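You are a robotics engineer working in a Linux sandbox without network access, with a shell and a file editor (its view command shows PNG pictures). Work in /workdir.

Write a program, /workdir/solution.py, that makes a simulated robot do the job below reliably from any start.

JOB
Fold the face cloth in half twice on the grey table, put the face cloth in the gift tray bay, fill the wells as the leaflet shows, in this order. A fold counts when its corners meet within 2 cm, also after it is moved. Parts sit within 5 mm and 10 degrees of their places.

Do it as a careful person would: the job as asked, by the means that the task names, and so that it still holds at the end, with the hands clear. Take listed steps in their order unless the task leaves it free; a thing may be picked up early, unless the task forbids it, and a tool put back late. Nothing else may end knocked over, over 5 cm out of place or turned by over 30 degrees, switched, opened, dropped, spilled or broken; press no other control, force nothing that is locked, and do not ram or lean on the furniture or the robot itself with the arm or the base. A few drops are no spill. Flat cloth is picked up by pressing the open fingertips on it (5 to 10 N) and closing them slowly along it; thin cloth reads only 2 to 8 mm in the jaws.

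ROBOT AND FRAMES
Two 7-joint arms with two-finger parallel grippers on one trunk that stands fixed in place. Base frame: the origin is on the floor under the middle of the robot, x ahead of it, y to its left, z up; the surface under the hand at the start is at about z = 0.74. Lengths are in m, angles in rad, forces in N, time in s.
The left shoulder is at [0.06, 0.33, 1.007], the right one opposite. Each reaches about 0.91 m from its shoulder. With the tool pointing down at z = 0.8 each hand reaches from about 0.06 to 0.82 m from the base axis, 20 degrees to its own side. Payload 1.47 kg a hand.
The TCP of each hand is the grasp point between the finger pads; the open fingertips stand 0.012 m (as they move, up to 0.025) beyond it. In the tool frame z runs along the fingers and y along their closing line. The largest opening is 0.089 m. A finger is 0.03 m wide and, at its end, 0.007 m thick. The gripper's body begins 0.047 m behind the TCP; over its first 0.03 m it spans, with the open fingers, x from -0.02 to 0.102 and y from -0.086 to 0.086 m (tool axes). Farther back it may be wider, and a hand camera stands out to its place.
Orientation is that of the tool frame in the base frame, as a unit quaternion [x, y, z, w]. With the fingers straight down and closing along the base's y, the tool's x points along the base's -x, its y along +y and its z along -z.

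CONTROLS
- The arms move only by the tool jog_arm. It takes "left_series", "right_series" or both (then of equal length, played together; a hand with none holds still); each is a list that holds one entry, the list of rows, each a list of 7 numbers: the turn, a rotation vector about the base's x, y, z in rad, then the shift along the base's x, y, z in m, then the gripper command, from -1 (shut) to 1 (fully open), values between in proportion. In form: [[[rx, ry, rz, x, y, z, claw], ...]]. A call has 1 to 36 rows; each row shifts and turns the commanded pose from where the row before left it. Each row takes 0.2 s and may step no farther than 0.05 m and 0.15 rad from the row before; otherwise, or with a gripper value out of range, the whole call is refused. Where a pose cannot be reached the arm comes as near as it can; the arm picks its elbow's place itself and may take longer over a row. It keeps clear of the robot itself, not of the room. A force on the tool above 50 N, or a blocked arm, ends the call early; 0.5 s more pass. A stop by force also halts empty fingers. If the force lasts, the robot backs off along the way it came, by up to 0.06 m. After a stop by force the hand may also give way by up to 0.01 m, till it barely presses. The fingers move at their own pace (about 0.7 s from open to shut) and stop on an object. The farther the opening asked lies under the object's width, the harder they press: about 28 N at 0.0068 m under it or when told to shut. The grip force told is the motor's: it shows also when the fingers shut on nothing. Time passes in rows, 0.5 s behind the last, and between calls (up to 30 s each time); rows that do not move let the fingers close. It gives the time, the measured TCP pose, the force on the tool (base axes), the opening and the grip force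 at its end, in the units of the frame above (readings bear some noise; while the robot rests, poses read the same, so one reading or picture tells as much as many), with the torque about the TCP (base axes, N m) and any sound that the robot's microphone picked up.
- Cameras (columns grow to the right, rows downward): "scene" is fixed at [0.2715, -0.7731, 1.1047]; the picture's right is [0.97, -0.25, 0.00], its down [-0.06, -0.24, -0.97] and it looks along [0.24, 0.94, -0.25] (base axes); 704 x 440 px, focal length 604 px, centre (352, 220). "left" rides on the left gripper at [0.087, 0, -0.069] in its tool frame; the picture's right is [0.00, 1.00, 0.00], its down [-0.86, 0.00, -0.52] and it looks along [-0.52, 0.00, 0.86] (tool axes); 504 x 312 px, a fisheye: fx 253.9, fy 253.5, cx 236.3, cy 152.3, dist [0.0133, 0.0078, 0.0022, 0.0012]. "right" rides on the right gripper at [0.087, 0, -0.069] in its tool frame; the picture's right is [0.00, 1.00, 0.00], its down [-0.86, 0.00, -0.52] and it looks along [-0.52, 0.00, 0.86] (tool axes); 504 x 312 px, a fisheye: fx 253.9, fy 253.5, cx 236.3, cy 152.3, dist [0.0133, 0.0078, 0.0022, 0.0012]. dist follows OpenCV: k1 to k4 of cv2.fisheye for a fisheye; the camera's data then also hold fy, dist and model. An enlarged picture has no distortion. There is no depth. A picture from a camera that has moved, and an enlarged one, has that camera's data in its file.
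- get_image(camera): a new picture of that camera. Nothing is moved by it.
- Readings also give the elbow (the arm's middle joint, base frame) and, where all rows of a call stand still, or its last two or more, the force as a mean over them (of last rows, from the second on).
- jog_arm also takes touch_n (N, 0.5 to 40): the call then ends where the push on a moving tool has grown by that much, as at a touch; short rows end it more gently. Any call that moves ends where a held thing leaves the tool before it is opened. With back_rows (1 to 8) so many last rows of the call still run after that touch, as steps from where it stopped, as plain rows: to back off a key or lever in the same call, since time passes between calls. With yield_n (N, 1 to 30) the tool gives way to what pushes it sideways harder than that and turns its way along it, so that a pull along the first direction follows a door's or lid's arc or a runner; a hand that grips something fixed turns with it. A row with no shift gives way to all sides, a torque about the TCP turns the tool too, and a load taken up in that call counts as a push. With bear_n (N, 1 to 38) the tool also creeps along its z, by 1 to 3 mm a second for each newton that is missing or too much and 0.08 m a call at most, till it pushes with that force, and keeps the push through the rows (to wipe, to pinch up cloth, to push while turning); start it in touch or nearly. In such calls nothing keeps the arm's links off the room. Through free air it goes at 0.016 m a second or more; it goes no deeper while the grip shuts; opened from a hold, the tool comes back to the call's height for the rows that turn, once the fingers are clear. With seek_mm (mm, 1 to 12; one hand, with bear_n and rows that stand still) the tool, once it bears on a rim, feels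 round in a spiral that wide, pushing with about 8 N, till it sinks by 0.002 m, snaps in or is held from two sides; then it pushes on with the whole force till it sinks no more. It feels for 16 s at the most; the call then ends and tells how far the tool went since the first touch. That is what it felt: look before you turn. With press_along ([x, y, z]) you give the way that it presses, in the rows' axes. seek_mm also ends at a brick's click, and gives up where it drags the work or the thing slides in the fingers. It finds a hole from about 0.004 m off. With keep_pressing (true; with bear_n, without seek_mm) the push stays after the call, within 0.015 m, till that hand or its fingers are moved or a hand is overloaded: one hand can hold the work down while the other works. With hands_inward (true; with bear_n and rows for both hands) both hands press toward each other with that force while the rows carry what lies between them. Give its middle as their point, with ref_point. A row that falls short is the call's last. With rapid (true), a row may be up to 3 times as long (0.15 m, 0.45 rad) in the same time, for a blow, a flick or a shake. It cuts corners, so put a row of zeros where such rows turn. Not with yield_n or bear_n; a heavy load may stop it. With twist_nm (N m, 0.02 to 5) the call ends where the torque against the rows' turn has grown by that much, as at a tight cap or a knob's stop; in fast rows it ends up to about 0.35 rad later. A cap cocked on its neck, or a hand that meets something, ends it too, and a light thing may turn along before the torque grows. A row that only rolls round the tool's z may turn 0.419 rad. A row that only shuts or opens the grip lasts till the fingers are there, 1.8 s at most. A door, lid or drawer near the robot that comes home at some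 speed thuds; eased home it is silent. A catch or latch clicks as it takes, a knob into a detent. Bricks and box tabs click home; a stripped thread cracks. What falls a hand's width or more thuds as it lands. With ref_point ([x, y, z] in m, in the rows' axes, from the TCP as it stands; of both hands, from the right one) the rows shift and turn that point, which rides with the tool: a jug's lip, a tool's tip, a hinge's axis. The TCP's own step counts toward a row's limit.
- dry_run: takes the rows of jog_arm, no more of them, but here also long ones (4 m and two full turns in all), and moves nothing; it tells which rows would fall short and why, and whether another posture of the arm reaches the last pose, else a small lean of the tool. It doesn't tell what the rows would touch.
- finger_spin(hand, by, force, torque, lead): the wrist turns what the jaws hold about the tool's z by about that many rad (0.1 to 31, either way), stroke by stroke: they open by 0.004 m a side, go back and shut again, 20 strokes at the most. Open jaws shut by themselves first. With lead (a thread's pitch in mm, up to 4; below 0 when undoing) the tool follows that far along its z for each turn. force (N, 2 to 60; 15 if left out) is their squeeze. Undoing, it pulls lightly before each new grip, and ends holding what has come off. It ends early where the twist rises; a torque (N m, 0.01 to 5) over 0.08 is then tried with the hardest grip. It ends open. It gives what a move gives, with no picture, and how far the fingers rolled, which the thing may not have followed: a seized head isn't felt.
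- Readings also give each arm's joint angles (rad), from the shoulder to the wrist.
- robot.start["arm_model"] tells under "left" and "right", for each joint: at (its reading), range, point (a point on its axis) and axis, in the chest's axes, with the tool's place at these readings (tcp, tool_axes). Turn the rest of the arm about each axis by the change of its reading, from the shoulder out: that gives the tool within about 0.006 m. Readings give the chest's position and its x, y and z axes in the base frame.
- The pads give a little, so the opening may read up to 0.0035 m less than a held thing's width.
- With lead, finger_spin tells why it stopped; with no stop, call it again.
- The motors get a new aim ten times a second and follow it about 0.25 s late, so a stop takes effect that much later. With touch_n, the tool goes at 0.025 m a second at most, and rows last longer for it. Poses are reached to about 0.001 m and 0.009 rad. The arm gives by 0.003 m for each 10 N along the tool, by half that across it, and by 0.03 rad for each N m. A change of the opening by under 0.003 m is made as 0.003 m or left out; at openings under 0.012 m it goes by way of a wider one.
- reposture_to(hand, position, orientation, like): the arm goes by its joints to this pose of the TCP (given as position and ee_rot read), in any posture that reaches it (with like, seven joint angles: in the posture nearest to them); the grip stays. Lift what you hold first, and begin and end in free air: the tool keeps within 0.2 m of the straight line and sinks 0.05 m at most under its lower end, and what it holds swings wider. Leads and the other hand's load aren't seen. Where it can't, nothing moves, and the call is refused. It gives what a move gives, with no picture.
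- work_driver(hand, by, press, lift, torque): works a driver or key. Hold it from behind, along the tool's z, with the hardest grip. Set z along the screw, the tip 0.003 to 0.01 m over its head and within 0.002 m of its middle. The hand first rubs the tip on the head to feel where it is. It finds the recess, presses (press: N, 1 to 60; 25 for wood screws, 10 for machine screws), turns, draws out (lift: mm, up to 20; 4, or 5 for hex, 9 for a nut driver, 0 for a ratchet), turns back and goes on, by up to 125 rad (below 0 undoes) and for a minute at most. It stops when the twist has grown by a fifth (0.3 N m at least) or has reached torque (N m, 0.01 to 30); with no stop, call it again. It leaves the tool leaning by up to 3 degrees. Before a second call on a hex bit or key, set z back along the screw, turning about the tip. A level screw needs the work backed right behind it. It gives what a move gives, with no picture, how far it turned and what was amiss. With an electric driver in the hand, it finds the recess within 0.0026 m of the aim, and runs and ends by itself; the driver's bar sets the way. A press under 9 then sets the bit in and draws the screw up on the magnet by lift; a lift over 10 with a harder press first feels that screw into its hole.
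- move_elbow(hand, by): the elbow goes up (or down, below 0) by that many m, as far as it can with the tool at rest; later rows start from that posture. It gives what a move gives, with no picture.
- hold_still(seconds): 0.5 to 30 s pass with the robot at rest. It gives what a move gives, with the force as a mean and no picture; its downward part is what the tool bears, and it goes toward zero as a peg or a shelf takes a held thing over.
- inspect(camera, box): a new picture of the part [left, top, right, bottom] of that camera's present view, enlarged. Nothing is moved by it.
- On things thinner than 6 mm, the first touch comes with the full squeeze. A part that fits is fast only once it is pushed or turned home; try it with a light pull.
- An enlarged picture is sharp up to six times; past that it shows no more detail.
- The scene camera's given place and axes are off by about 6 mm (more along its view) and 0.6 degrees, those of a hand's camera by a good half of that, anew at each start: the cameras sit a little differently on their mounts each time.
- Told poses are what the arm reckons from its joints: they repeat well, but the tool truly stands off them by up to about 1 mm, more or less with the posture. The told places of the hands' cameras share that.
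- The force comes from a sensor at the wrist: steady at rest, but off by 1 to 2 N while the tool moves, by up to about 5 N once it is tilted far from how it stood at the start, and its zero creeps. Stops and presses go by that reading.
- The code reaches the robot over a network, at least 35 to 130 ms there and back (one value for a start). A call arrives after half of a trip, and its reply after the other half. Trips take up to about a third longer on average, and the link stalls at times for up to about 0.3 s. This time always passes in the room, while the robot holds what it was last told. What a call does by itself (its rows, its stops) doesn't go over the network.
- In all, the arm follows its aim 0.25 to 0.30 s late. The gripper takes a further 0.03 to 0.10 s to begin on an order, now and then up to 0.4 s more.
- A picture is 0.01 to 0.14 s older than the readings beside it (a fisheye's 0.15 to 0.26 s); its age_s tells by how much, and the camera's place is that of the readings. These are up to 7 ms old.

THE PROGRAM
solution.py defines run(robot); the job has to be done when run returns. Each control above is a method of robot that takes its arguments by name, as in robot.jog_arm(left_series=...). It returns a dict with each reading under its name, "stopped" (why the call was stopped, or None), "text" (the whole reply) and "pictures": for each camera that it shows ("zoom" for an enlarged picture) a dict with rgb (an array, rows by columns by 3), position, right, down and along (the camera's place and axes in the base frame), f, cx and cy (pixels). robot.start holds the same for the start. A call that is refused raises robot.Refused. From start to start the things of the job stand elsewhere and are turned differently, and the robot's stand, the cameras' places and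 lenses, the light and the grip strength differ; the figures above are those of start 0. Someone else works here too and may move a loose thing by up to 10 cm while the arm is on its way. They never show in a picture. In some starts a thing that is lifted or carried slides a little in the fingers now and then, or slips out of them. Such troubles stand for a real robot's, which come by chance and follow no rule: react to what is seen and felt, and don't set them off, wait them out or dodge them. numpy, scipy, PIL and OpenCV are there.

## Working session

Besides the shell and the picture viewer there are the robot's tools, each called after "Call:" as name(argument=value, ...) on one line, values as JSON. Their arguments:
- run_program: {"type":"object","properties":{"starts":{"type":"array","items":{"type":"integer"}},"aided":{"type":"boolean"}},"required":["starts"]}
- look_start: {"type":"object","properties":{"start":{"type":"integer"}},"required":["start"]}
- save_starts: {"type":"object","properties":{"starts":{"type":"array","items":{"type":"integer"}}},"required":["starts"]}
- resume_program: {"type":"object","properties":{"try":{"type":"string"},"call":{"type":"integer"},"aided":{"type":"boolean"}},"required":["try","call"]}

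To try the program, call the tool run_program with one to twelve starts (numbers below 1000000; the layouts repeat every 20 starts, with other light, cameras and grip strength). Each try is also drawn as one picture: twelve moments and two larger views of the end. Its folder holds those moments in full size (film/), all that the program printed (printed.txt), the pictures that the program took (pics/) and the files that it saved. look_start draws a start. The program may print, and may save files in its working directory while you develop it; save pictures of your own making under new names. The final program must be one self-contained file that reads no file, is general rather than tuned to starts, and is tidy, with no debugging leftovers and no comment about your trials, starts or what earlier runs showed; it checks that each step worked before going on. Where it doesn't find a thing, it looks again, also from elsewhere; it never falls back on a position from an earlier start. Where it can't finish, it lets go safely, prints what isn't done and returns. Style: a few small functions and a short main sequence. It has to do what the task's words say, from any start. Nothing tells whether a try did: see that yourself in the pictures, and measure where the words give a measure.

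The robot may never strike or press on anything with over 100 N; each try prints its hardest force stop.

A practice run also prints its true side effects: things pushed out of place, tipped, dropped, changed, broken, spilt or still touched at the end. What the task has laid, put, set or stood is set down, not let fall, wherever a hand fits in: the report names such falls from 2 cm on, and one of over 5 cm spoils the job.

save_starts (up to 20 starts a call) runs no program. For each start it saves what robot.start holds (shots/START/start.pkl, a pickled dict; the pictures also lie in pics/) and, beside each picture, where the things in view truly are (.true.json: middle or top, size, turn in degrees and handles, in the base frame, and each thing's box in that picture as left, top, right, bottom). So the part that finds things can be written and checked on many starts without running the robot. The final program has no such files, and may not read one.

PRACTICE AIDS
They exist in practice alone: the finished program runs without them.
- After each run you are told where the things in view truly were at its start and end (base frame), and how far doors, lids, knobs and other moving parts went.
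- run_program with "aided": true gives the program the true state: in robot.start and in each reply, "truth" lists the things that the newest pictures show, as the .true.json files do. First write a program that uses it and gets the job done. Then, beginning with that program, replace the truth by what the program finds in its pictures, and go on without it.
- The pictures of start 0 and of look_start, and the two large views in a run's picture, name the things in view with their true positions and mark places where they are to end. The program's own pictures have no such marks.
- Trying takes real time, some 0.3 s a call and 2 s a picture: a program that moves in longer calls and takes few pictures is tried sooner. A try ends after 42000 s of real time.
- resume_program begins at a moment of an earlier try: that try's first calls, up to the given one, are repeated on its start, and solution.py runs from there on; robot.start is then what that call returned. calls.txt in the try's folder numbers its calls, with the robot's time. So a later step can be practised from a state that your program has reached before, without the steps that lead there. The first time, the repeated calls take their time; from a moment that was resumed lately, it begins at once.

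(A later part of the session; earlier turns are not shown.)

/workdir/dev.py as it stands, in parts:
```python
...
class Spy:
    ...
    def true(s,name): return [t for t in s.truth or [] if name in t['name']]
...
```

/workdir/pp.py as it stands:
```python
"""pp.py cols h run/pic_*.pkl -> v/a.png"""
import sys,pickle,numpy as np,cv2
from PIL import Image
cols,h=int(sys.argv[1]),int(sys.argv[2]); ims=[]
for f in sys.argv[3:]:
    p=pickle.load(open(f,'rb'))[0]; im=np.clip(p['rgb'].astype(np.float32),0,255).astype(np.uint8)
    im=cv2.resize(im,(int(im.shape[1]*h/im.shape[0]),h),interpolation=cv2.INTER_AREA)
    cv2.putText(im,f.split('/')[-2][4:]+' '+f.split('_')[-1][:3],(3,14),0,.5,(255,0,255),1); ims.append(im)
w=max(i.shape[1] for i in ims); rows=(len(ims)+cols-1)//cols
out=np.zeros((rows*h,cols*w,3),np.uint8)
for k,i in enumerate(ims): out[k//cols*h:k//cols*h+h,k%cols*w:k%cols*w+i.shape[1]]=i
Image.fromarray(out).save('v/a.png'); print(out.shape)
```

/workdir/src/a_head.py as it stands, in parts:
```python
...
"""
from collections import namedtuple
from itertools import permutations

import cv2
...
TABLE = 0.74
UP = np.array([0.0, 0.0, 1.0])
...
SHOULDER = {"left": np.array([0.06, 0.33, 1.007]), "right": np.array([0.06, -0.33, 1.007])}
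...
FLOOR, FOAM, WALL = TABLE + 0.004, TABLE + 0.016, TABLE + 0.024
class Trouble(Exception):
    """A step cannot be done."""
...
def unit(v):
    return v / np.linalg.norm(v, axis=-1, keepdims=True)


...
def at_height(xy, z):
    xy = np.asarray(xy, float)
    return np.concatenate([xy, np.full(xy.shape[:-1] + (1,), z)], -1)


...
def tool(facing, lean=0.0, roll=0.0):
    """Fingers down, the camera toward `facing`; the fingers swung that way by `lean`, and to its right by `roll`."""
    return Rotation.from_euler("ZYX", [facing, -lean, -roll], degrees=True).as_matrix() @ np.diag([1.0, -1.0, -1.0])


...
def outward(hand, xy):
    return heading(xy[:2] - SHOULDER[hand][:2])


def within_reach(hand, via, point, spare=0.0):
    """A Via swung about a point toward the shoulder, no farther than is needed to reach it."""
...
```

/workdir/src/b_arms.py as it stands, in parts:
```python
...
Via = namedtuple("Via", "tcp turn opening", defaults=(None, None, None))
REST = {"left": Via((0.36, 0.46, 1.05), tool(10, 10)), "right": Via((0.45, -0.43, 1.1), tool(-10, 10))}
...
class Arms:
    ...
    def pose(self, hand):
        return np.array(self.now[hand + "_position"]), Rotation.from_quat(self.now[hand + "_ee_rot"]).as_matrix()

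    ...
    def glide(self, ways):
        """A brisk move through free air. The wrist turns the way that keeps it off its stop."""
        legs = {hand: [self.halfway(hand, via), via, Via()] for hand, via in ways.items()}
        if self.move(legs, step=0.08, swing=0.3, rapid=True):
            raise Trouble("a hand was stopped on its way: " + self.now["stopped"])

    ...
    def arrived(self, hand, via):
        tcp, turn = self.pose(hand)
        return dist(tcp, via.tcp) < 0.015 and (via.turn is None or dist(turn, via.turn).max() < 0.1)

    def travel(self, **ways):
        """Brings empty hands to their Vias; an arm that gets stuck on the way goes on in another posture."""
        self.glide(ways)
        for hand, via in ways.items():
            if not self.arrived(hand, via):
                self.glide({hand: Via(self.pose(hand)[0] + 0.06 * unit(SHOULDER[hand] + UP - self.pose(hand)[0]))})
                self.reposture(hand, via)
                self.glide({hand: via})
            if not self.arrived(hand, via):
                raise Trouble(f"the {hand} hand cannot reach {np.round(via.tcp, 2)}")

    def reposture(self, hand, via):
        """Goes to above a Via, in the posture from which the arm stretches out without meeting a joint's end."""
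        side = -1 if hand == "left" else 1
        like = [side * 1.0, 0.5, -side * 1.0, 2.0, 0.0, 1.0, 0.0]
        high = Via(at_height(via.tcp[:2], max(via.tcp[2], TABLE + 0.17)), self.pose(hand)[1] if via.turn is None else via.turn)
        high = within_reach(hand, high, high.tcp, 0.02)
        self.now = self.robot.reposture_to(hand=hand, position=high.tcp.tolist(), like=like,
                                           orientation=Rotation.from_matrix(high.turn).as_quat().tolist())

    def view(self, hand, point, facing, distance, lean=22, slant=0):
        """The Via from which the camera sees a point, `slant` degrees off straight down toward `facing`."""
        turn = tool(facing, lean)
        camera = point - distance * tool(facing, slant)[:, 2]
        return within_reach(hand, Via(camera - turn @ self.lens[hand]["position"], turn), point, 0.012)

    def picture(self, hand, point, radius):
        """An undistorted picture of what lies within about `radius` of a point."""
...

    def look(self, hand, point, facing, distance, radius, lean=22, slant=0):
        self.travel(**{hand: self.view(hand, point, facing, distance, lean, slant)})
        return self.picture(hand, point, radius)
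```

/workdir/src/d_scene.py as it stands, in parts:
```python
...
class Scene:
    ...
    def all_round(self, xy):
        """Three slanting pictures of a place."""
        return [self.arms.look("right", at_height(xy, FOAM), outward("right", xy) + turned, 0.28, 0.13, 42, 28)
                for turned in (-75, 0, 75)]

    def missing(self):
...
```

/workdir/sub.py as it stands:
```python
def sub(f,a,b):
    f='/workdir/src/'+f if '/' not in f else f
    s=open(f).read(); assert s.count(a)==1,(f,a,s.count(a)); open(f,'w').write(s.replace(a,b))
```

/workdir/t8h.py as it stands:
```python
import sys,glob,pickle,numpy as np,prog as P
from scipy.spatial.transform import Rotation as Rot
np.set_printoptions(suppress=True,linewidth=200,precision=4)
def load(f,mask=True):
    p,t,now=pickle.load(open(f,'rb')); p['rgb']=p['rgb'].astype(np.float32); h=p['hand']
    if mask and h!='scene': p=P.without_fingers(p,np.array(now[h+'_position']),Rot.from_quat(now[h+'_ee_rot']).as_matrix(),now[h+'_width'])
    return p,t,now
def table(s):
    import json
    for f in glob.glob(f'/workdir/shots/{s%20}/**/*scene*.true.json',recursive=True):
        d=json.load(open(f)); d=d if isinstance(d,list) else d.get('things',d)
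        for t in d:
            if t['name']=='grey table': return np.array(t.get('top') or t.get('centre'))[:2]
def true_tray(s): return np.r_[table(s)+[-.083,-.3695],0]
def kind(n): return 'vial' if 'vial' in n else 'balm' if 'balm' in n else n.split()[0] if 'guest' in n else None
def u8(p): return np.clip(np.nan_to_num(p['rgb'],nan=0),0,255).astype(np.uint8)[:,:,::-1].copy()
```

```bash
cd /workdir/runs; cat 023_*/log.txt | grep '!!' | sed 's/.*(row [0-9]*: //; s/; short.*//; s/[0-9.]* m//' | sort | uniq -c | sort -rn | head; echo; grep -h '!!\|REPOST' 022_*/log.txt 023_start106/log.txt 023_start109/log.txt 023_start114/log.txt| cut -c1-200 | head -30; head -c 1500 023_start106/calls.txt; python - <<'E'
import pickle
s=pickle.load(open('/workdir/shots/0/start.pkl','rb'))
print(s['arm_model']['right'])
E
```

```text
    283 joint 1 at its end (1 is at the shoulder)
    132 joint 1, 5 at its end (1 is at the shoulder)
     88 the arm is stretched
     88 joint 4 at its end (1 is at the shoulder)
     64 the arm wouldeet the robot's body
     23 joint 1, 3 at its end (1 is at the shoulder)
     22 the arm wouldeet the other arm
     11 joint 7 at its end (1 is at the shoulder)
      9 joint 3, 5 at its end (1 is at the shoulder)
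      7 joint 6, 7 at its end (1 is at the shoulder)

   !! 22 right hand out of reach, approached as far as the arm can: row 10 (row 10: the arm would meet the robot's body; short by 0.041 m and 0.017 rad)
REPOSTURE 23 right
   !! 67 right hand out of reach, approached as far as the arm can: row 20 (row 20: joint 6, 7 at its end (1 is at the shoulder); short by 0.014 m and 0.07 rad)
   !! 68 right hand out of reach, approached as far as the arm can: row 1 (row 1: joint 6, 7 at its end (1 is at the shoulder); short by 0.013 m and 0.105 rad)
   !! 69 right hand out of reach, approached as far as the arm can: row 5 (row 5: joint 6, 7 at its end (1 is at the shoulder); short by 0.012 m and 0.0 rad)
   !! 70 right hand out of reach, approached as far as the arm can: row 6 (row 6: joint 1 at its end (1 is at the shoulder); short by 0.018 m and 0.105 rad)
REPOSTURE 71 right
   !! 88 right hand out of reach, approached as far as the arm can: row 6 (row 6: joint 6, 7 at its end (1 is at the shoulder); short by 0.01 m and 0.262 rad)
   !! 89 right hand out of reach, approached as far as the arm can: row 2 (row 2: joint 6, 7 at its end (1 is at the shoulder); short by 0.03 m and 0.0 rad)
REPOSTURE 89 right
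   !! 32 right hand out of reach, approached as far as the arm can: row 2 (row 2: the arm is stretched; short by 0.004 m and 0.0 rad)
   !! 31 right hand out of reach, approached as far as the arm can: row 6 (row 6: the arm would meet the robot's body; short by 0.01 m and 0.035 rad)
REPOSTURE 32 right
   !! 45 right hand out of reach, approached as far as the arm can: row 6 (row 6: the arm would meet the robot's body; short by 0.01 m and 0.035 rad)
REPOSTURE 46 right
   !! 94 right hand out of reach, approached as far as the arm can: row 7 (row 7: the arm would meet the robot's body; short by 0.039 m and 0.279 rad)
REPOSTURE 95 right
   !! 113 right hand out of reach, approached as far as the arm can: row 6 (row 6: the arm would meet the robot's body; short by 0.008 m and 0.052 rad)
REPOSTURE 114 right
   !! 132 right hand out of reach, approached as far as the arm can: row 7 (row 7: the arm would meet the robot's body; short by 0.029 m and 0.209 rad)
REPOSTURE 133 right
   !! 151 right hand out of reach, approached as far as the arm can: row 7 (row 7: the arm would meet the robot's body; short by 0.031 m and 0.227 rad)
REPOSTURE 152 right
   !! 170 right hand out of reach, approached as far as the arm can: row 7 (row 7: the arm would meet the robot's body; short by 0.038 m and 0.279 rad)
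REPOSTURE 171 right
   !! 196 right hand out of reach, approached as far as the arm can: row 7 (row 7: the arm would meet the robot's body; short by 0.038 m and 0.279 rad)
REPOSTURE 197 right
   !! 222 right hand out of reach, approached as far as the arm can: row 7 (row 7: the arm would meet the robot's body; short by 0.03 m and 0.227 rad)
REPOSTURE 223 right
   !! 248 right hand out of reach, approached as far as the arm can: row 7 (row 7: the arm would meet the robot's body; short by 0.031 m and 0.227 rad)
1 3.3 s jog_arm
2 6.5 s jog_arm
3 6.6 s inspect
4 8.6 s jog_arm
5 8.6 s inspect
6 11.5 s jog_arm
7 11.5 s inspect
8 13.6 s jog_arm
9 13.6 s inspect
10 15.4 s jog_arm
11 15.7 s inspect
12 17.7 s jog_arm
13 17.8 s inspect
14 19.9 s jog_arm
15 19.9 s inspect
16 22.4 s jog_arm
17 24.4 s jog_arm
18 24.5 s inspect
19 26.6 s jog_arm
20 26.6 s inspect
21 28.8 s jog_arm
22 32.6 s jog_arm
23 32.7 s inspect
24 34.5 s jog_arm
25 38.1 s jog_arm
26 38.2 s inspect
27 40.4 s jog_arm
28 42.9 s jog_arm
29 43.9 s jog_arm
30 46.2 s jog_arm
31 47.5 s jog_arm
32 49.2 s jog_arm
33 52.2 s jog_arm
34 53.8 s jog_arm
35 53.9 s inspect
36 55.7 s jog_arm
37 57.1 s jog_arm
38 59.1 s jog_arm
39 61.1 s jog_arm
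40 62.9 s jog_arm
41 65.6 s jog_arm
42 67.6 s jog_arm
43 67.7 s inspect
44 69.8 s jog_arm
45 71.2 s jog_arm
46 73.3 s jog_arm
47 75.3 s jog_arm
48 77.1 s jog_arm
49 79.0 s jog_arm
50 81.0 s jog_arm
51 81.0 s inspect
52 83.1 s jog_arm
53 84.5 s jog_arm
54 86.6 s jog_arm
55 89.3 s jog_arm
56 90.9 s jog_arm
57 92.7 s jog_arm
58 94.5 s jog_arm
59 94.5 s inspect
60 98.2 s jog_arm
61 99.6 s jog_arm
62 99.6 s inspect
63 101.7 s jog_arm
64 103.2 s jog_arm
65 105.0 s jog_arm
66 105.0 s inspect
67 106.3 s jog_arm
68 107.6 s jog_arm
69 109.2 s jog_arm
70 111.8 s jog_arm
71 114.2 s jog_arm
72 117.8 s jog_arm
73 119.4 s jog_arm
74 119.5 s inspect
75 119.5 s inspect
76 121.4 s jog_arm
77 123.2 s jog_arm
78 126.0 s jog_arm
79 127.8 s jog_arm
80 127.9 s inspect
81 129.5 s jog_arm
82 131.0 s jog_arm
83 132.3 s jog_arm{'at': [0.47665, -0.04102, 0.07278, 1.99927, 0.00262, 1.18141, -2.59286], 'range': [[-3.05433, 3.05433], [-2.02458, 2.05949], [-3.05433, 3.05433], [-0.05236, 3.15905], [-3.05433, 3.05433], [-1.65806, 3.10669], [-3.05433, 3.05433]], 'point': [[0.06, -0.33, 0.0], [0.06, -0.33, 0.0], [0.0493, -0.3355, 0.2928], [0.0941, -0.3081, 0.2949], [0.3896, -0.1274, 0.2372], [0.3896, -0.1274, 0.2372], [0.4546, -0.0877, 0.1404]], 'axis': [[0.0, 0.0, 1.0], [-0.4588, 0.8885, 0.0], [-0.0364, -0.0188, 0.9992], [-0.5222, 0.8528, -0.003], [0.7902, 0.4825, -0.3779], [-0.5214, 0.8533, -0.0006], [0.0019, 0.0004, -1.0]], 'slides': [False, False, False, False, False, False, False], 'tcp': [0.4549, -0.0876, -0.0094], 'tool_axes': [[-1.0, 0.0002, -0.0019], [0.0002, 1.0, 0.0004], [0.0019, 0.0004, -1.0]]}
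```

```bash
cd /workdir/runs; grep -v '   mv' 023_start114/log.txt | cut -c1-190 | head -30; echo; grep -l "joint 6, 7" 02*/log.txt; sed -n '63,72p' 022_start9[0-9]/texts.txt | head -0; for f in $(grep -l "joint 6, 7" 022*/log.txt); do grep -v '   mv' $f | cut -c1-160 | grep -B4 -A6 "joint 6, 7" | head -30; done
```

```text
   pic 23 F0 R1 169 153 a60 -131,94,3 -205,33,3 -170,-68,3 -51,40,7 open 0.25 top 80
   !! 31 right hand out of reach, approached as far as the arm can: row 6 (row 6: the arm would meet the robot's body; short by 0.01 m and 0.035 rad)
REPOSTURE 32 right
   pic 37 F0 R1 172 153 a63 -131,94,3 -205,33,3 -170,-68,3 -51,40,7 open 0.25 top 80
   !! 45 right hand out of reach, approached as far as the arm can: row 6 (row 6: the arm would meet the robot's body; short by 0.01 m and 0.035 rad)
REPOSTURE 46 right
49-60 t=90 fill red True
60-71 t=106 fill orange True
71-79 t=115 fill yellow False
   !! 94 right hand out of reach, approached as far as the arm can: row 7 (row 7: the arm would meet the robot's body; short by 0.039 m and 0.279 rad)
REPOSTURE 95 right
98-98 t=140 fill yellow False
   !! 113 right hand out of reach, approached as far as the arm can: row 6 (row 6: the arm would meet the robot's body; short by 0.008 m and 0.052 rad)
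REPOSTURE 114 right
117-117 t=165 fill yellow False
   !! 132 right hand out of reach, approached as far as the arm can: row 7 (row 7: the arm would meet the robot's body; short by 0.029 m and 0.209 rad)
REPOSTURE 133 right
136-136 t=192 fill yellow False
   !! 151 right hand out of reach, approached as far as the arm can: row 7 (row 7: the arm would meet the robot's body; short by 0.031 m and 0.227 rad)
REPOSTURE 152 right
155-155 t=218 fill yellow False
   !! 170 right hand out of reach, approached as far as the arm can: row 7 (row 7: the arm would meet the robot's body; short by 0.038 m and 0.279 rad)
REPOSTURE 171 right
174-181 t=250 fill green False
   !! 196 right hand out of reach, approached as far as the arm can: row 7 (row 7: the arm would meet the robot's body; short by 0.038 m and 0.279 rad)
REPOSTURE 197 right
200-207 t=284 fill green False
   !! 222 right hand out of reach, approached as far as the arm can: row 7 (row 7: the arm would meet the robot's body; short by 0.03 m and 0.227 rad)
REPOSTURE 223 right
226-233 t=317 fill green False

022_start92/log.txt
022_start93/log.txt
023_start104/log.txt
023_start114/log.txt
023_start117/log.txt
   !! 67 right hand out of reach, approached as far as the arm can: row 20 (row 20: joint 6, 7 at its end (1 is at the shoulder); short by 0.014 m and 0.07 rad)
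   !! 68 right hand out of reach, approached as far as the arm can: row 1 (row 1: joint 6, 7 at its end (1 is at the shoulder); short by 0.013 m and 0.105 rad)
   !! 69 right hand out of reach, approached as far as the arm can: row 5 (row 5: joint 6, 7 at its end (1 is at the shoulder); short by 0.012 m and 0.0 rad)
   !! 70 right hand out of reach, approached as far as the arm can: row 6 (row 6: joint 1 at its end (1 is at the shoulder); short by 0.018 m and 0.105 rad)
REPOSTURE 71 right
overview 88
close 100
{'name': 'blue guest soap', 'centre': [0.439, -0.234, 0.752], 'size': [0.038, 0.038, 0.025], 'yaw': -138.0, 'tilt': 180, 'foot_top_z': [0.74, 0.765]}
{'name': 'bath oil vial', 'centre': [0.453, -0.204, 0.753], 'size': [0.025, 0.025, 0.068], 'yaw': 57.0, 'tilt': 90, 'foot_top_z': [0.738, 0.767]}
overview 85
   !! 88 right hand out of reach, approached as far as the arm can: row 6 (row 6: joint 6, 7 at its end (1 is at the shoulder); short by 0.01 m and 0.262 rad)
   !! 89 right hand out of reach, approached as far as the arm can: row 2 (row 2: joint 6, 7 at its end (1 is at the shoulder); short by 0.03 m and 0.0 rad)
REPOSTURE 89 right
close 100
{'name': 'red guest soap', 'centre': [0.572, -0.083, 0.762], 'size': [0.038, 0.038, 0.025], 'yaw': -177.0, 'tilt': 21, 'foot_top_z': [0.743, 0.781]}
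{'name': 'blue guest soap', 'centre': [0.438, -0.149, 0.752], 'size': [0.038, 0.038, 0.025], 'yaw': 34.0, 'tilt': 180, 'foot_top_z': [0.74, 0.765]}
{'name': 'bath oil vial', 'centre': [0.399, 0.102, 0.753], 'size': [0.025, 0.025, 0.068], 'yaw': 111.0, 'tilt': 90, 'foot_top_z': [0.736, 0.769]}
{'name': 'bath oil vial', 'centre': [0.407, -0.091, 0.753], 'size': [0.025, 0.025, 0.068], 'yaw': -57.0, 'tilt': 90, 'foot_top_z': [0.737, 0.768]}
```

```bash
cd /workdir; R=runs/023_start114; sed -n '72,79p;175,181p' $R/texts.txt | sed 's/left_position.*right_position/.../' | cut -c1-260; python - <<'E'
from t8h import *
for n in (73,75,91,176,178):
    try: p,t,now=load('runs/023_start114/pic_%03d.pkl'%n)
    except Exception as e: print(n,e); continue
    print(n,p['point'],now['right_joint angles'],[(kind(x['name']),x['centre'],x['tilt']) for x in t if kind(x['name']) in('yellow','green')])
E
python pp.py 4 300 $R/pic_073.pkl $R/pic_075.pkl $R/pic_176.pkl $R/pic_178.pkl 2>/dev/null
```

```text
72 jog_arm real 3.2 {'right_series': 3, 'rapid': True} time: 107.4 | ...: [0.6314, -0.1825, 0.8587] | right_ft_force: [-0.3, 0.5, 0.0] | right_width: 0.0455 | right_gripper_force: 0.0
73 inspect real 1.3 {'camera': 'right', 'box': [89, 0, 383, 258]} 1.33 times; it has an f, cx and cy of its own
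74 jog_arm real 4.3 {'right_series': 5, 'rapid': True} time: 109.1 | ...: [0.4206, -0.0707, 0.8687] | right_ft_force: [0.1, 0.2, 0.0] | right_width: 0.0525 | right_gripper_force: 0.0
75 inspect real 1.6 {'camera': 'right', 'box': [162, 36, 309, 184]} 3.10 times; it has an f, cx and cy of its own
76 jog_arm real 5.5 {'right_series': 6} time: 111.0 | ...: [0.4758, -0.0704, 0.7943] | right_ft_force: [0.2, 0.5, 0.1] | right_width: 0.0525 | right_gripper_force: 0.0
77 jog_arm real 3.8 {'right_series': 1, 'touch_n': 4} time: 112.2 | ...: [0.4758, -0.0716, 0.7793] | right_ft_force: [-0.1, 0.5, 0.1] | right_width: 0.0525 | right_gripper_force: 0.0
78 jog_arm real 2.8 {'right_series': 2} time: 113.2 | ...: [0.4752, -0.0703, 0.778] | right_ft_force: [0.0, 0.6, 0.0] | right_width: 0.0 | right_gripper_force: 21.6
79 jog_arm real 4.7 {'right_series': 3} time: 114.9 | ...: [0.476, -0.0708, 0.8556] | right_ft_force: [0.1, 0.7, 0.1] | right_width: 0.0521 | right_gripper_force: 0.1
175 jog_arm real 5.0 {'right_series': 5, 'rapid': True} time: 244.7 | ...: [0.5116, -0.2374, 0.8601] | right_ft_force: [-0.2, 1.0, 0.2] | right_width: 0.0888 | right_gripper_force: 0.1
176 inspect real 1.6 {'camera': 'right', 'box': [91, 0, 382, 258]} 1.34 times; it has an f, cx and cy of its own
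177 jog_arm real 3.8 {'right_series': 3, 'rapid': True} time: 246.0 | ...: [0.3987, -0.1383, 0.8674] | right_ft_force: [-0.2, 0.8, 0.1] | right_width: 0.0521 | right_gripper_force: 0.0
178 inspect real 1.3 {'camera': 'right', 'box': [162, 36, 310, 185]} 3.08 times; it has an f, cx and cy of its own
179 jog_arm real 5.2 {'right_series': 6} time: 247.9 | ...: [0.4514, -0.1587, 0.7957] | right_ft_force: [-0.1, 0.8, 0.0] | right_width: 0.0521 | right_gripper_force: 0.0
180 jog_arm real 4.6 {'right_series': 1, 'touch_n': 4} time: 249.3 | ...: [0.4505, -0.1594, 0.7863] | right_ft_force: [-0.1, 0.5, 0.9] | right_width: 0.0521 | right_gripper_force: 0.1 | stopped in row 1 (right hand): the force on the tool changed by as much as
181 jog_arm real 3.9 {'right_series': 3} time: 250.5 | ...: [0.4509, -0.1581, 0.8546] | right_ft_force: [-0.1, 1.0, -0.1] | right_width: 0.0521 | right_gripper_force: 0.1
73 [ 0.6857 -0.1824  0.756 ] [1.19, 0.565, -0.953, 2.042, 0.726, 0.471, -0.211] [('yellow', [0.476, -0.069, 0.752], 0), ('green', [0.451, -0.157, 0.752], 0)]
75 [ 0.4756 -0.0702  0.765 ] [2.423, 0.545, -1.66, 2.531, 0.639, 0.456, 0.278] [('yellow', [0.476, -0.069, 0.752], 0), ('green', [0.451, -0.157, 0.752], 0)]
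91 [ 0.4558 -0.1302  0.74  ] [2.704, 0.297, -2.314, 2.025, 0.29, 1.452, -2.667] [('yellow', [0.486, -0.124, 0.752], 0), ('green', [0.451, -0.157, 0.752], 0)]
176 [ 0.566  -0.2379  0.756 ] [2.073, 0.119, -1.829, 2.581, 0.07, 0.213, 0.201] [('yellow', [0.486, -0.124, 0.752], 0), ('green', [0.451, -0.157, 0.752], 0)]
178 [ 0.4506 -0.1572  0.765 ] [2.604, 0.604, -1.88, 2.67, 0.483, 0.522, 0.672] [('yellow', [0.486, -0.124, 0.752], 0), ('green', [0.451, -0.157, 0.752], 0)]
(300, 1200, 3)
```

View /workdir/v/a.png

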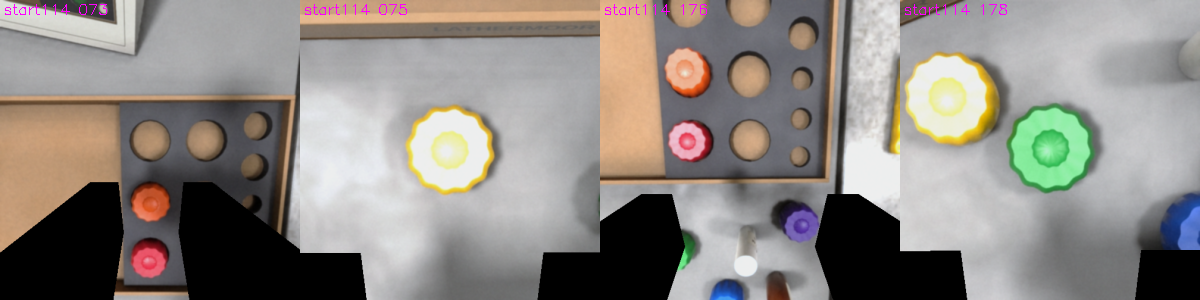

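```bash
cd /workdir; python - <<'E'
from t8h import *
import json
for s in (0,4,5):
    O=table(s); seen={}
    for f in glob.glob(f'shots/{s}/**/*.true.json',recursive=True):
        d=json.load(open(f)); d=d if isinstance(d,list) else d.get('things',d)
        for t in d: seen[(t['name'],tuple(t.get('centre') or t.get('top')))]=t
    for f in sorted(glob.glob(f'runs/023_start10{s}/pic_0[0-2]*.pkl')):
        for t in pickle.load(open(f,'rb'))[1]: seen[(t['name'],tuple(t.get('centre') or t.get('top')))]=t
    print('L',s,O)
    for (n,c),t in seen.items():
        if not kind(n) and s!=0 or (s==0 and not kind(n)): print('  ',n,np.round(np.array(c)-[*O,.74],3),t.get('size'),t.get('yaw'))
E
```

```text
L 0 [0.709 0.311]
   face cloth [-0.149  0.023  0.02 ] None None
   grey table [0. 0. 0.] [0.97, 0.74] -90.0
   gift tray bay [-0.083 -0.22   0.004] [0.186, 0.192] -90.0
   gift tray [-0.083 -0.298  0.012] [0.35, 0.2, 0.024] -90.0
   yellow soap strip [-0.11  -0.547  0.007] [0.095, 0.013, 0.015] -1.0
L 4 [0.659 0.161]
   face cloth [-0.149  0.023  0.02 ] None None
   grey table [0. 0. 0.] [0.97, 0.74] -90.0
   gift tray bay [-0.083 -0.22   0.004] [0.186, 0.192] -90.0
   gift tray [-0.083 -0.298  0.012] [0.35, 0.2, 0.024] -90.0
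   yellow soap strip [-0.11  -0.547  0.007] [0.095, 0.013, 0.015] -1.0
   gift leaflet [ 0.139 -0.259  0.133] [0.42, 0.193, 0.265] -89.0
   purple soap strip [-0.11  -0.591  0.007] [0.095, 0.013, 0.015] 0.0
   green soap strip [-0.11  -0.634  0.007] [0.095, 0.013, 0.015] 1.0
L 5 [0.809 0.311]
   face cloth [-0.149  0.023  0.02 ] None None
   grey table [0. 0. 0.] [0.97, 0.74] -90.0
   gift tray bay [-0.083 -0.22   0.004] [0.186, 0.192] -90.0
   yellow soap strip [-0.11  -0.547  0.007] [0.095, 0.013, 0.015] -1.0
   gift tray [-0.083 -0.298  0.012] [0.35, 0.2, 0.024] -90.0
   gift tray bay [-0.083 -0.221  0.004] [0.186, 0.192] -90.0
   gift leaflet [ 0.178 -0.232  0.133] [0.42, 0.193, 0.265] -101.0
   blue soap strip [-0.11  -0.721  0.007] [0.095, 0.013, 0.015] 0.0
   red soap strip [-0.11  -0.765  0.007] [0.095, 0.013, 0.015] 1.0
```

View /workdir/start0/pics/000_scene.png

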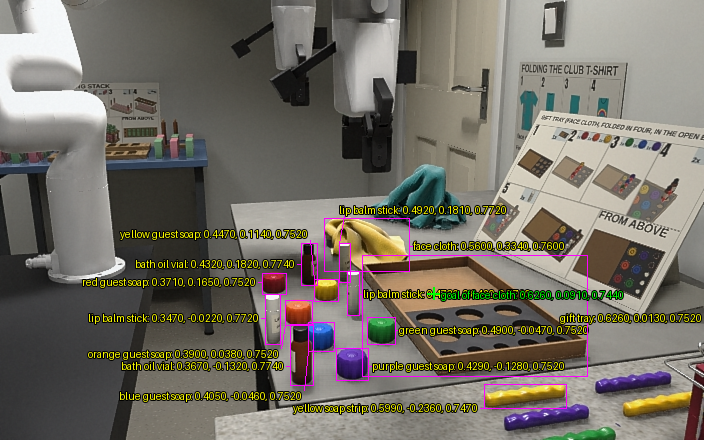

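```bash
cd /workdir; R=runs/023_start110; sed -n '336,344p;351,359p;381,391p' $R/texts.txt | sed 's/left_position.*right_position/.../; s/real [0-9.]*//' | cut -c1-230; python pp.py 3 400 $R/pic_331.pkl $R/pic_333.pkl $R/pic_335.pkl $R/pic_376.pkl $R/pic_378.pkl $R/pic_380.pkl 2>/dev/null
```

```text
336 jog_arm  {'right_series': 11, 'rapid': True} time: 462.7 | ...: [0.6084, -0.3077, 0.8878] | right_ft_force: [-0.1, 0.0, 0.4] | right_width: 0.0432 | right_gripper_force: 0.0 | right hand out of reach, approached as far as the 
337 jog_arm  {'right_series': 3, 'rapid': True} time: 464.0 | ...: [0.5816, -0.3087, 0.9413] | right_ft_force: [-0.2, -0.1, 0.4] | right_width: 0.0432 | right_gripper_force: 0.1
338 reposture_to  {'hand': 'right', 'position': [0.6188069697726936, -0.21563014486690002, 0.91], 'like': [1.0, 0.5, -1.0, 2.0, 0.0, 1.0, 0.0], 'orientation': [0.8074254672476937, -0.5899695880635235, 0.0, 0.0]} time: 468.9 | ...:
339 jog_arm  {'right_series': 3, 'rapid': True} time: 470.0 | ...: [0.6184, -0.2152, 0.8797] | right_ft_force: [-0.1, 0.3, 0.2] | right_width: 0.0432 | right_gripper_force: 0.1
340 jog_arm  {'right_series': 3} time: 471.2 | ...: [0.6187, -0.2165, 0.8165] | right_ft_force: [-0.2, 0.1, 0.3] | right_width: 0.0432 | right_gripper_force: 0.2
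341 jog_arm  {'right_series': 1, 'touch_n': 3} time: 472.6 | ...: [0.6188, -0.2162, 0.8038] | right_ft_force: [-0.3, -0.1, 0.8] | right_width: 0.0432 | right_gripper_force: 0.0 | stopped in row 1 (right hand): the force on the too
342 jog_arm  {'right_series': 1} time: 473.4 | ...: [0.6189, -0.216, 0.806] | right_ft_force: [-0.1, 0.0, 0.1] | right_width: 0.0432 | right_gripper_force: 0.0
343 jog_arm  {'right_series': 2} time: 475.0 | ...: [0.6193, -0.2157, 0.8066] | right_ft_force: [-0.2, -0.3, 1.5] | right_mean force: [-0.19, 0.03, 1.19] | right_width: 0.0 | right_gripper_force: 22.5
344 jog_arm  {'right_series': 4} time: 476.7 | ...: [0.6189, -0.2154, 0.8599] | right_ft_force: [-0.1, 0.2, 0.3] | right_width: 0.032 | right_gripper_force: 0.0
351 jog_arm  {'right_series': 11, 'rapid': True} time: 485.9 | ...: [0.6115, -0.3072, 0.8877] | right_ft_force: [0.0, 0.4, 0.1] | right_width: 0.0436 | right_gripper_force: 0.0 | right hand out of reach, approached as far as the a
352 jog_arm  {'right_series': 3, 'rapid': True} time: 487.2 | ...: [0.5847, -0.3091, 0.9408] | right_ft_force: [-0.1, 0.0, 0.1] | right_width: 0.0436 | right_gripper_force: 0.1
353 reposture_to  {'hand': 'right', 'position': [0.6144043018285409, -0.2182251698818907, 0.91], 'like': [1.0, 0.5, -1.0, 2.0, 0.0, 1.0, 0.0], 'orientation': [0.826138093467258, -0.5634677014011398, 0.0, 0.0]} time: 492.0 | ...: [
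354 jog_arm  {'right_series': 3, 'rapid': True} time: 493.2 | ...: [0.6145, -0.218, 0.8801] | right_ft_force: [-0.7, 0.2, 0.3] | right_width: 0.0436 | right_gripper_force: 0.1
355 jog_arm  {'right_series': 3} time: 494.3 | ...: [0.6141, -0.2187, 0.8165] | right_ft_force: [-0.2, 0.1, -0.2] | right_width: 0.0436 | right_gripper_force: 0.1
356 jog_arm  {'right_series': 1, 'touch_n': 3} time: 495.9 | ...: [0.6148, -0.2184, 0.8029] | right_ft_force: [0.0, 0.0, 0.7] | right_width: 0.0436 | right_gripper_force: 0.1 | stopped in row 1 (right hand): the force on the tool 
357 jog_arm  {'right_series': 1} time: 496.6 | ...: [0.6147, -0.2181, 0.8053] | right_ft_force: [0.0, 0.2, 0.4] | right_width: 0.0436 | right_gripper_force: 0.0
358 jog_arm  {'right_series': 2} time: 498.0 | ...: [0.6151, -0.2179, 0.8065] | right_ft_force: [-0.2, 0.4, 2.9] | right_mean force: [-0.12, 0.32, 2.23] | right_width: 0.0 | right_gripper_force: 22.2
359 jog_arm  {'right_series': 4} time: 499.8 | ...: [0.614, -0.2179, 0.8589] | right_ft_force: [-0.3, -0.4, 0.1] | right_width: 0.032 | right_gripper_force: 0.0
381 jog_arm  {'right_series': 11, 'rapid': True} time: 532.7 | ...: [0.6074, -0.3083, 0.8874] | right_ft_force: [-0.3, -0.3, 0.6] | right_width: 0.0423 | right_gripper_force: 0.0 | right hand out of reach, approached as far as the
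382 jog_arm  {'right_series': 3, 'rapid': True} time: 533.5 | ...: [0.5968, -0.3095, 0.9078] | right_ft_force: [0.2, 0.3, -0.1] | right_width: 0.0423 | right_gripper_force: 0.1 | right hand out of reach, approached as far as the a
383 reposture_to  {'hand': 'right', 'position': [0.607779870247068, -0.22008672247541108, 0.91], 'like': [1.0, 0.5, -1.0, 2.0, 0.0, 1.0, 0.0], 'orientation': [0.8101431032309779, -0.5862321658586136, 0.0, 0.0]} time: 539.3 | ...: 
384 jog_arm  {'right_series': 3, 'rapid': True} time: 540.5 | ...: [0.6084, -0.2206, 0.8803] | right_ft_force: [0.1, 0.0, 0.5] | right_width: 0.0423 | right_gripper_force: 0.1
385 jog_arm  {'right_series': 3} time: 541.6 | ...: [0.6078, -0.2202, 0.8154] | right_ft_force: [-0.1, 0.1, 0.0] | right_width: 0.0423 | right_gripper_force: 0.1
386 jog_arm  {'right_series': 1, 'touch_n': 3} time: 544.1 | ...: [0.6071, -0.2194, 0.7783] | right_ft_force: [-0.2, -0.4, 1.0] | right_width: 0.0428 | right_gripper_force: 0.4 | stopped in row 1 (right hand): the force on the too
387 jog_arm  {'right_series': 1} time: 544.9 | ...: [0.6071, -0.2193, 0.7804] | right_ft_force: [-0.4, -0.1, -0.1] | right_width: 0.0423 | right_gripper_force: 0.0
388 jog_arm  {'right_series': 2} time: 546.2 | ...: [0.607, -0.2198, 0.7803] | right_ft_force: [0.1, -0.4, 0.1] | right_mean force: [0.04, -0.27, 0.0] | right_width: 0.0244 | right_gripper_force: 28.2
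389 jog_arm  {'right_series': 30} time: 552.9 | ...: [0.3518, 0.0479, 0.7817] | right_ft_force: [0.1, -0.2, -0.4] | right_width: 0.0244 | right_gripper_force: 28.5
390 jog_arm  {'right_series': 1, 'touch_n': 3} time: 554.4 | ...: [0.351, 0.0479, 0.7672] | right_ft_force: [-0.1, 0.0, 0.1] | right_width: 0.0244 | right_gripper_force: 28.5 | stopped in row 1 (right hand): the force on the tool 
391 jog_arm  {'right_series': 5} time: 556.2 | ...: [0.3509, 0.0473, 0.8597] | right_ft_force: [0.0, 0.5, 0.1] | right_width: 0.0324 | right_gripper_force: 0.1
(800, 1200, 3)
```

View /workdir/v/a.png

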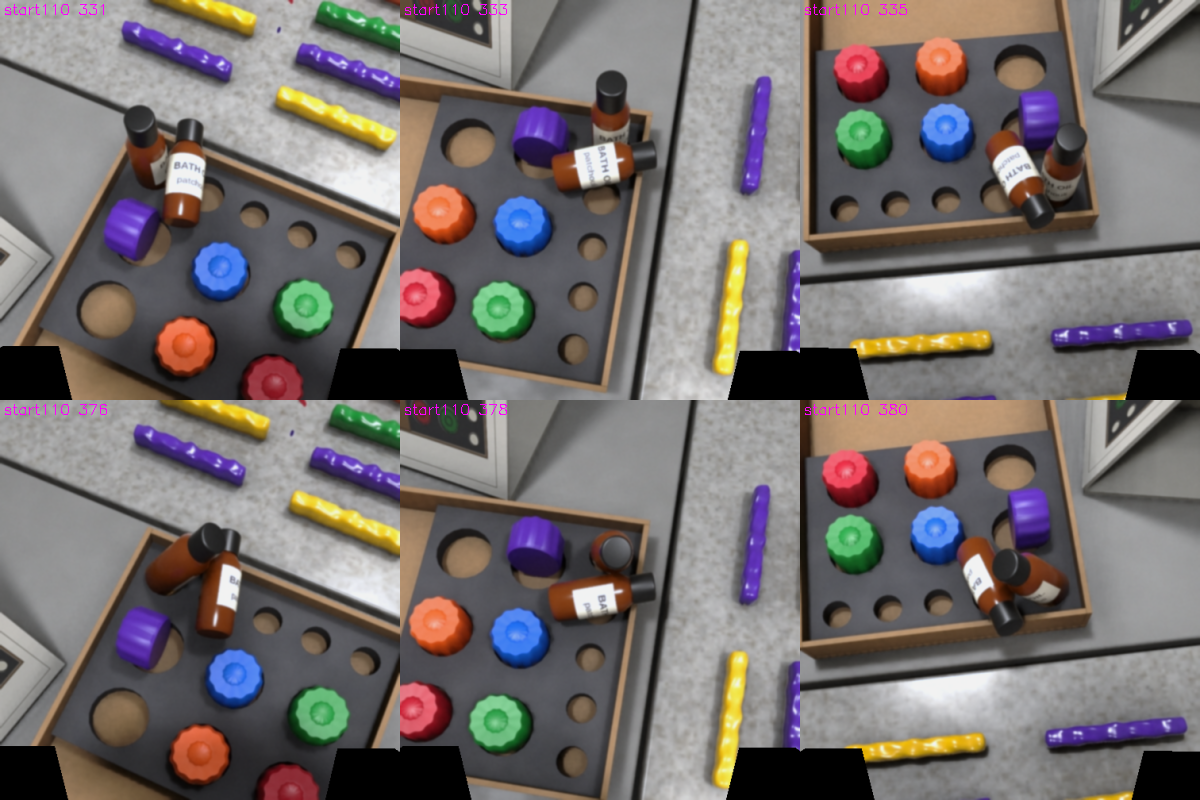

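```bash
cd /workdir; cp -r src src_023; cat sub.py build.sh; python - <<'E'
from sub import sub
sub('a_head.py','from collections import namedtuple\n','from collections import namedtuple\nfrom contextlib import suppress\n')
sub('b_arms.py','''    def travel(self, **ways):
        """Brings empty hands to their Vias; an arm that gets stuck on the way goes on in another posture."""
        self.glide(ways)
        for hand, via in ways.items():
            if not self.arrived(hand, via):
                self.glide({hand: Via(self.pose(hand)[0] + 0.06 * unit(SHOULDER[hand] + UP - self.pose(hand)[0]))})
                self.reposture(hand, via)
                self.glide({hand: via})
            if not self.arrived(hand, via):
                raise Trouble(f"the {hand} hand cannot reach {np.round(via.tcp, 2)}")

    def reposture(self, hand, via):
        """Goes to above a Via, in the posture from which the arm stretches out without meeting a joint's end."""
        side = -1 if hand == "left" else 1
        like = [side * 1.0, 0.5, -side * 1.0, 2.0, 0.0, 1.0, 0.0]
        high = Via(at_height(via.tcp[:2], max(via.tcp[2], TABLE + 0.17)), self.pose(hand)[1] if via.turn is None else via.turn)
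        high = within_reach(hand, high, high.tcp, 0.02)
        self.now = self.robot.reposture_to(hand=hand, position=high.tcp.tolist(), like=like,
                                           orientation=Rotation.from_matrix(high.turn).as_quat().tolist())

    def view(self, hand, point, facing, distance, lean=22, slant=0):
        """The Via from which the camera sees a point, `slant` degrees off straight down toward `facing`."""
        turn = tool(facing, lean)
        camera = point - distance * tool(facing, slant)[:, 2]
        return within_reach(hand, Via(camera - turn @ self.lens[hand]["position"], turn), point, 0.012)
''','''    def approach(self, ways):
        """Brings hands to their Vias; an arm that gets stuck goes on in another posture. Tells whether they got there."""
        self.glide(ways)
        for hand, via in ways.items():
            if not self.arrived(hand, via):
                self.reposture(hand, via)
                self.glide({hand: via})
        return all(self.arrived(hand, via) for hand, via in ways.items())

    def travel(self, **ways):
        if not self.approach(ways):
            raise Trouble("a hand cannot reach its place")

    def reposture(self, hand, via):
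        """Backs off and goes above a Via, or else to rest, in the posture from which the arm stretches out freely."""
        (tcp, turn), side = self.pose(hand), np.sign(SHOULDER[hand][1])
        self.glide({hand: Via(tcp + 0.08 * unit(SHOULDER[hand] + UP - tcp))})
        high = Via(at_height(via.tcp[:2], max(via.tcp[2], TABLE + 0.17)), turn if via.turn is None else via.turn)
        for goal in (within_reach(hand, high, high.tcp, 0.02), REST[hand]):
            with suppress(self.robot.Refused):
                self.now = self.robot.reposture_to(hand=hand, position=list(goal.tcp), like=[-side, 0.5, side, 2, 0, 1, 0],
                                                   orientation=Rotation.from_matrix(goal.turn).as_quat().tolist())
                return
''')
sub('b_arms.py','''    def look(self, hand, point, facing, distance, radius, lean=22, slant=0):
        self.travel(**{hand: self.view(hand, point, facing, distance, lean, slant)})
        return self.picture(hand, point, radius)
''','''    def look(self, hand, point, facing, distance, radius, lean=22, slant=0, aside=0):
        """A picture of a point. The line of sight is `slant` off straight down toward `facing`, and `aside` to its right."""
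        turn, camera = tool(facing, lean), point - distance * tool(facing, slant, aside)[:, 2]
        self.approach({hand: within_reach(hand, Via(camera - turn @ self.lens[hand]["position"], turn), point, 0.012)})
        return self.picture(hand, point, radius)
''')
sub('d_scene.py','''        """Three slanting pictures of a place."""
        return [self.arms.look("right", at_height(xy, FOAM), outward("right", xy) + turned, 0.28, 0.13, 42, 28)
                for turned in (-75, 0, 75)]
''','''        """Three slanting pictures of a place. Near the robot the hand keeps to the side."""
        facing = outward("right", xy) if xy[0] > 0.5 else 75
        return [self.arms.look("right", at_height(xy, FOAM), facing, 0.28, 0.13, slant + 17, slant, aside)
                for slant, aside in ((-10, -24), (24, 0), (-10, 24))]
''')
E
grep -n "\.view(" src/*.py
```

```text
def sub(f,a,b):
    f='/workdir/src/'+f if '/' not in f else f
    s=open(f).read(); assert s.count(a)==1,(f,a,s.count(a)); open(f,'w').write(s.replace(a,b))
cd /workdir; cat src/*.py > prog.py; python3 -c "import prog"
```

```bash
cd /workdir/runs; grep -v '   mv\|   pic\|!!\|0.00 None\|REPOST\|fit_stray 0\.[0-3]' 023_start105/log.txt | cut -c1-125 | sed 's/^[0-9]*-//' | head -50; grep -c "fill .* False" 023_start105/log.txt; grep -c "move_aside" 023_start105/log.txt
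```

```text
35 t=53 fill red True
DROP 43 9 [0.6451 0.0403 0.7746]
44 t=65 fill orange False
64 t=91 fit_stray 0.62 orange at [606 136  23] tilt 81 head 133 | true tilt 90 yaw 40 err [ 1 -2  4]
66 t=93 settled orange at [606 136  19] tilt 90 head 133 | true tilt 90 yaw 40 err [ 1 -2  0]
71 t=101 take [-0.0114  0.      0.0289] w37.2 [-46.  30.]
74 t=111 move_aside [0.5084 0.0002]
80 t=119 fit_stray 0.52 orange at [525 -49  22] tilt 40 head 175 | true tilt 90 yaw -126 err [-1  3  3]
85 t=129 fill orange False
108 t=161 fit_stray 0.40 vial at [510 -72  37] tilt 33 head -132 | true tilt 0 yaw -17 err [5 7 3]
108 t=161 stand_up vial False
117 t=177 fit_stray 0.64 green at [587 -73  14] tilt 4 head 72 | true tilt 0 yaw -23 err [ 1 -3  2]
119 t=180 settled green at [587 -73  12] tilt 0 head 0 | true tilt 0 yaw -23 err [ 1 -3  0]
119 t=180 stand_up green True
134 t=204 fit_stray 0.44 orange at [528 -51  20] tilt 27 head 128 | true tilt 90 yaw -126 err [2 1 1]
136 t=206 settled orange at [528 -51  12] tilt 0 head 0 | true tilt 90 yaw -126 err [ 2  1 -7]
136 t=206 stand_up orange True
136 t=206 tidy_up filled 1 missing []
147 t=225 fill orange True
162 t=249 fill yellow True
DROP 170 5 [ 0.6461 -0.0824  0.7737]
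171 t=260 fill green False
191 t=283 fit_stray 0.65 green at [569 -83  17] tilt 15 head 63 | no truth
196 t=292 settled green at [569 -83  12] tilt 180 head -180 | no truth
200 t=298 take [-0.0003 -0.      0.0213] w38.1 [40. -0.]
203 t=305 move_aside [0.5072 0.0139]
209 t=314 fit_stray 0.49 green at [507  -6  16] tilt 9 head 121 | true tilt 148 yaw -112 err [ 2  1 -2]
211 t=317 settled green at [507  -6  12] tilt 180 head -180 | true tilt 148 yaw -112 err [ 2  1 -6]
218 t=330 take [0.0006 0.     0.021 ] w41.1 [-60.   0.]
221 t=341 move_aside [0.5082 0.0142]
227 t=350 fit_stray 0.49 green at [507  20  21] tilt 32 head 164 | true tilt 180 yaw 39 err [-2  2  9]
227 t=350 settled None
231 t=358 take [ 0.0005 -0.      0.0204] w37.6 [-60.  -0.]
234 t=370 move_aside [0.5073 0.0136]
239 t=378 fill green False
250 note_wells lost ['yellow'] gained []
262 t=409 fit_stray 0.69 green at [510  15  16] tilt 9 head 100 | no truth
264 t=412 settled green at [510  15  12] tilt 180 head -180 | no truth
271 t=424 take [ 0.0022 -0.      0.0194] w37.6 [ 95. -30.]
274 t=430 tip_over facing 95 -> True
278 t=437 take None w0.0 [ 95. -30.]
279 t=440 tip_over facing 95 -> False
285 t=448 fit_stray 0.70 green at [513  59  15] tilt 7 head 108 | no truth
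287 t=451 settled green at [513  59  12] tilt 180 head -180 | no truth
291 t=458 take [ 0.     -0.      0.0215] w38.1 [-60.  -0.]
294 t=468 move_aside [ 0.5083 -0.0586]
299 t=477 fill green False
322 t=509 fit_stray 0.70 green at [526   6  13] tilt 0 head -161 | true tilt 0 yaw -2 err [ 2 -1  1]
324 t=511 settled green at [526   6  12] tilt 0 head 0 | true tilt 0 yaw -2 err [ 2 -1  0]
324 t=511 stand_up green True
48
322
```

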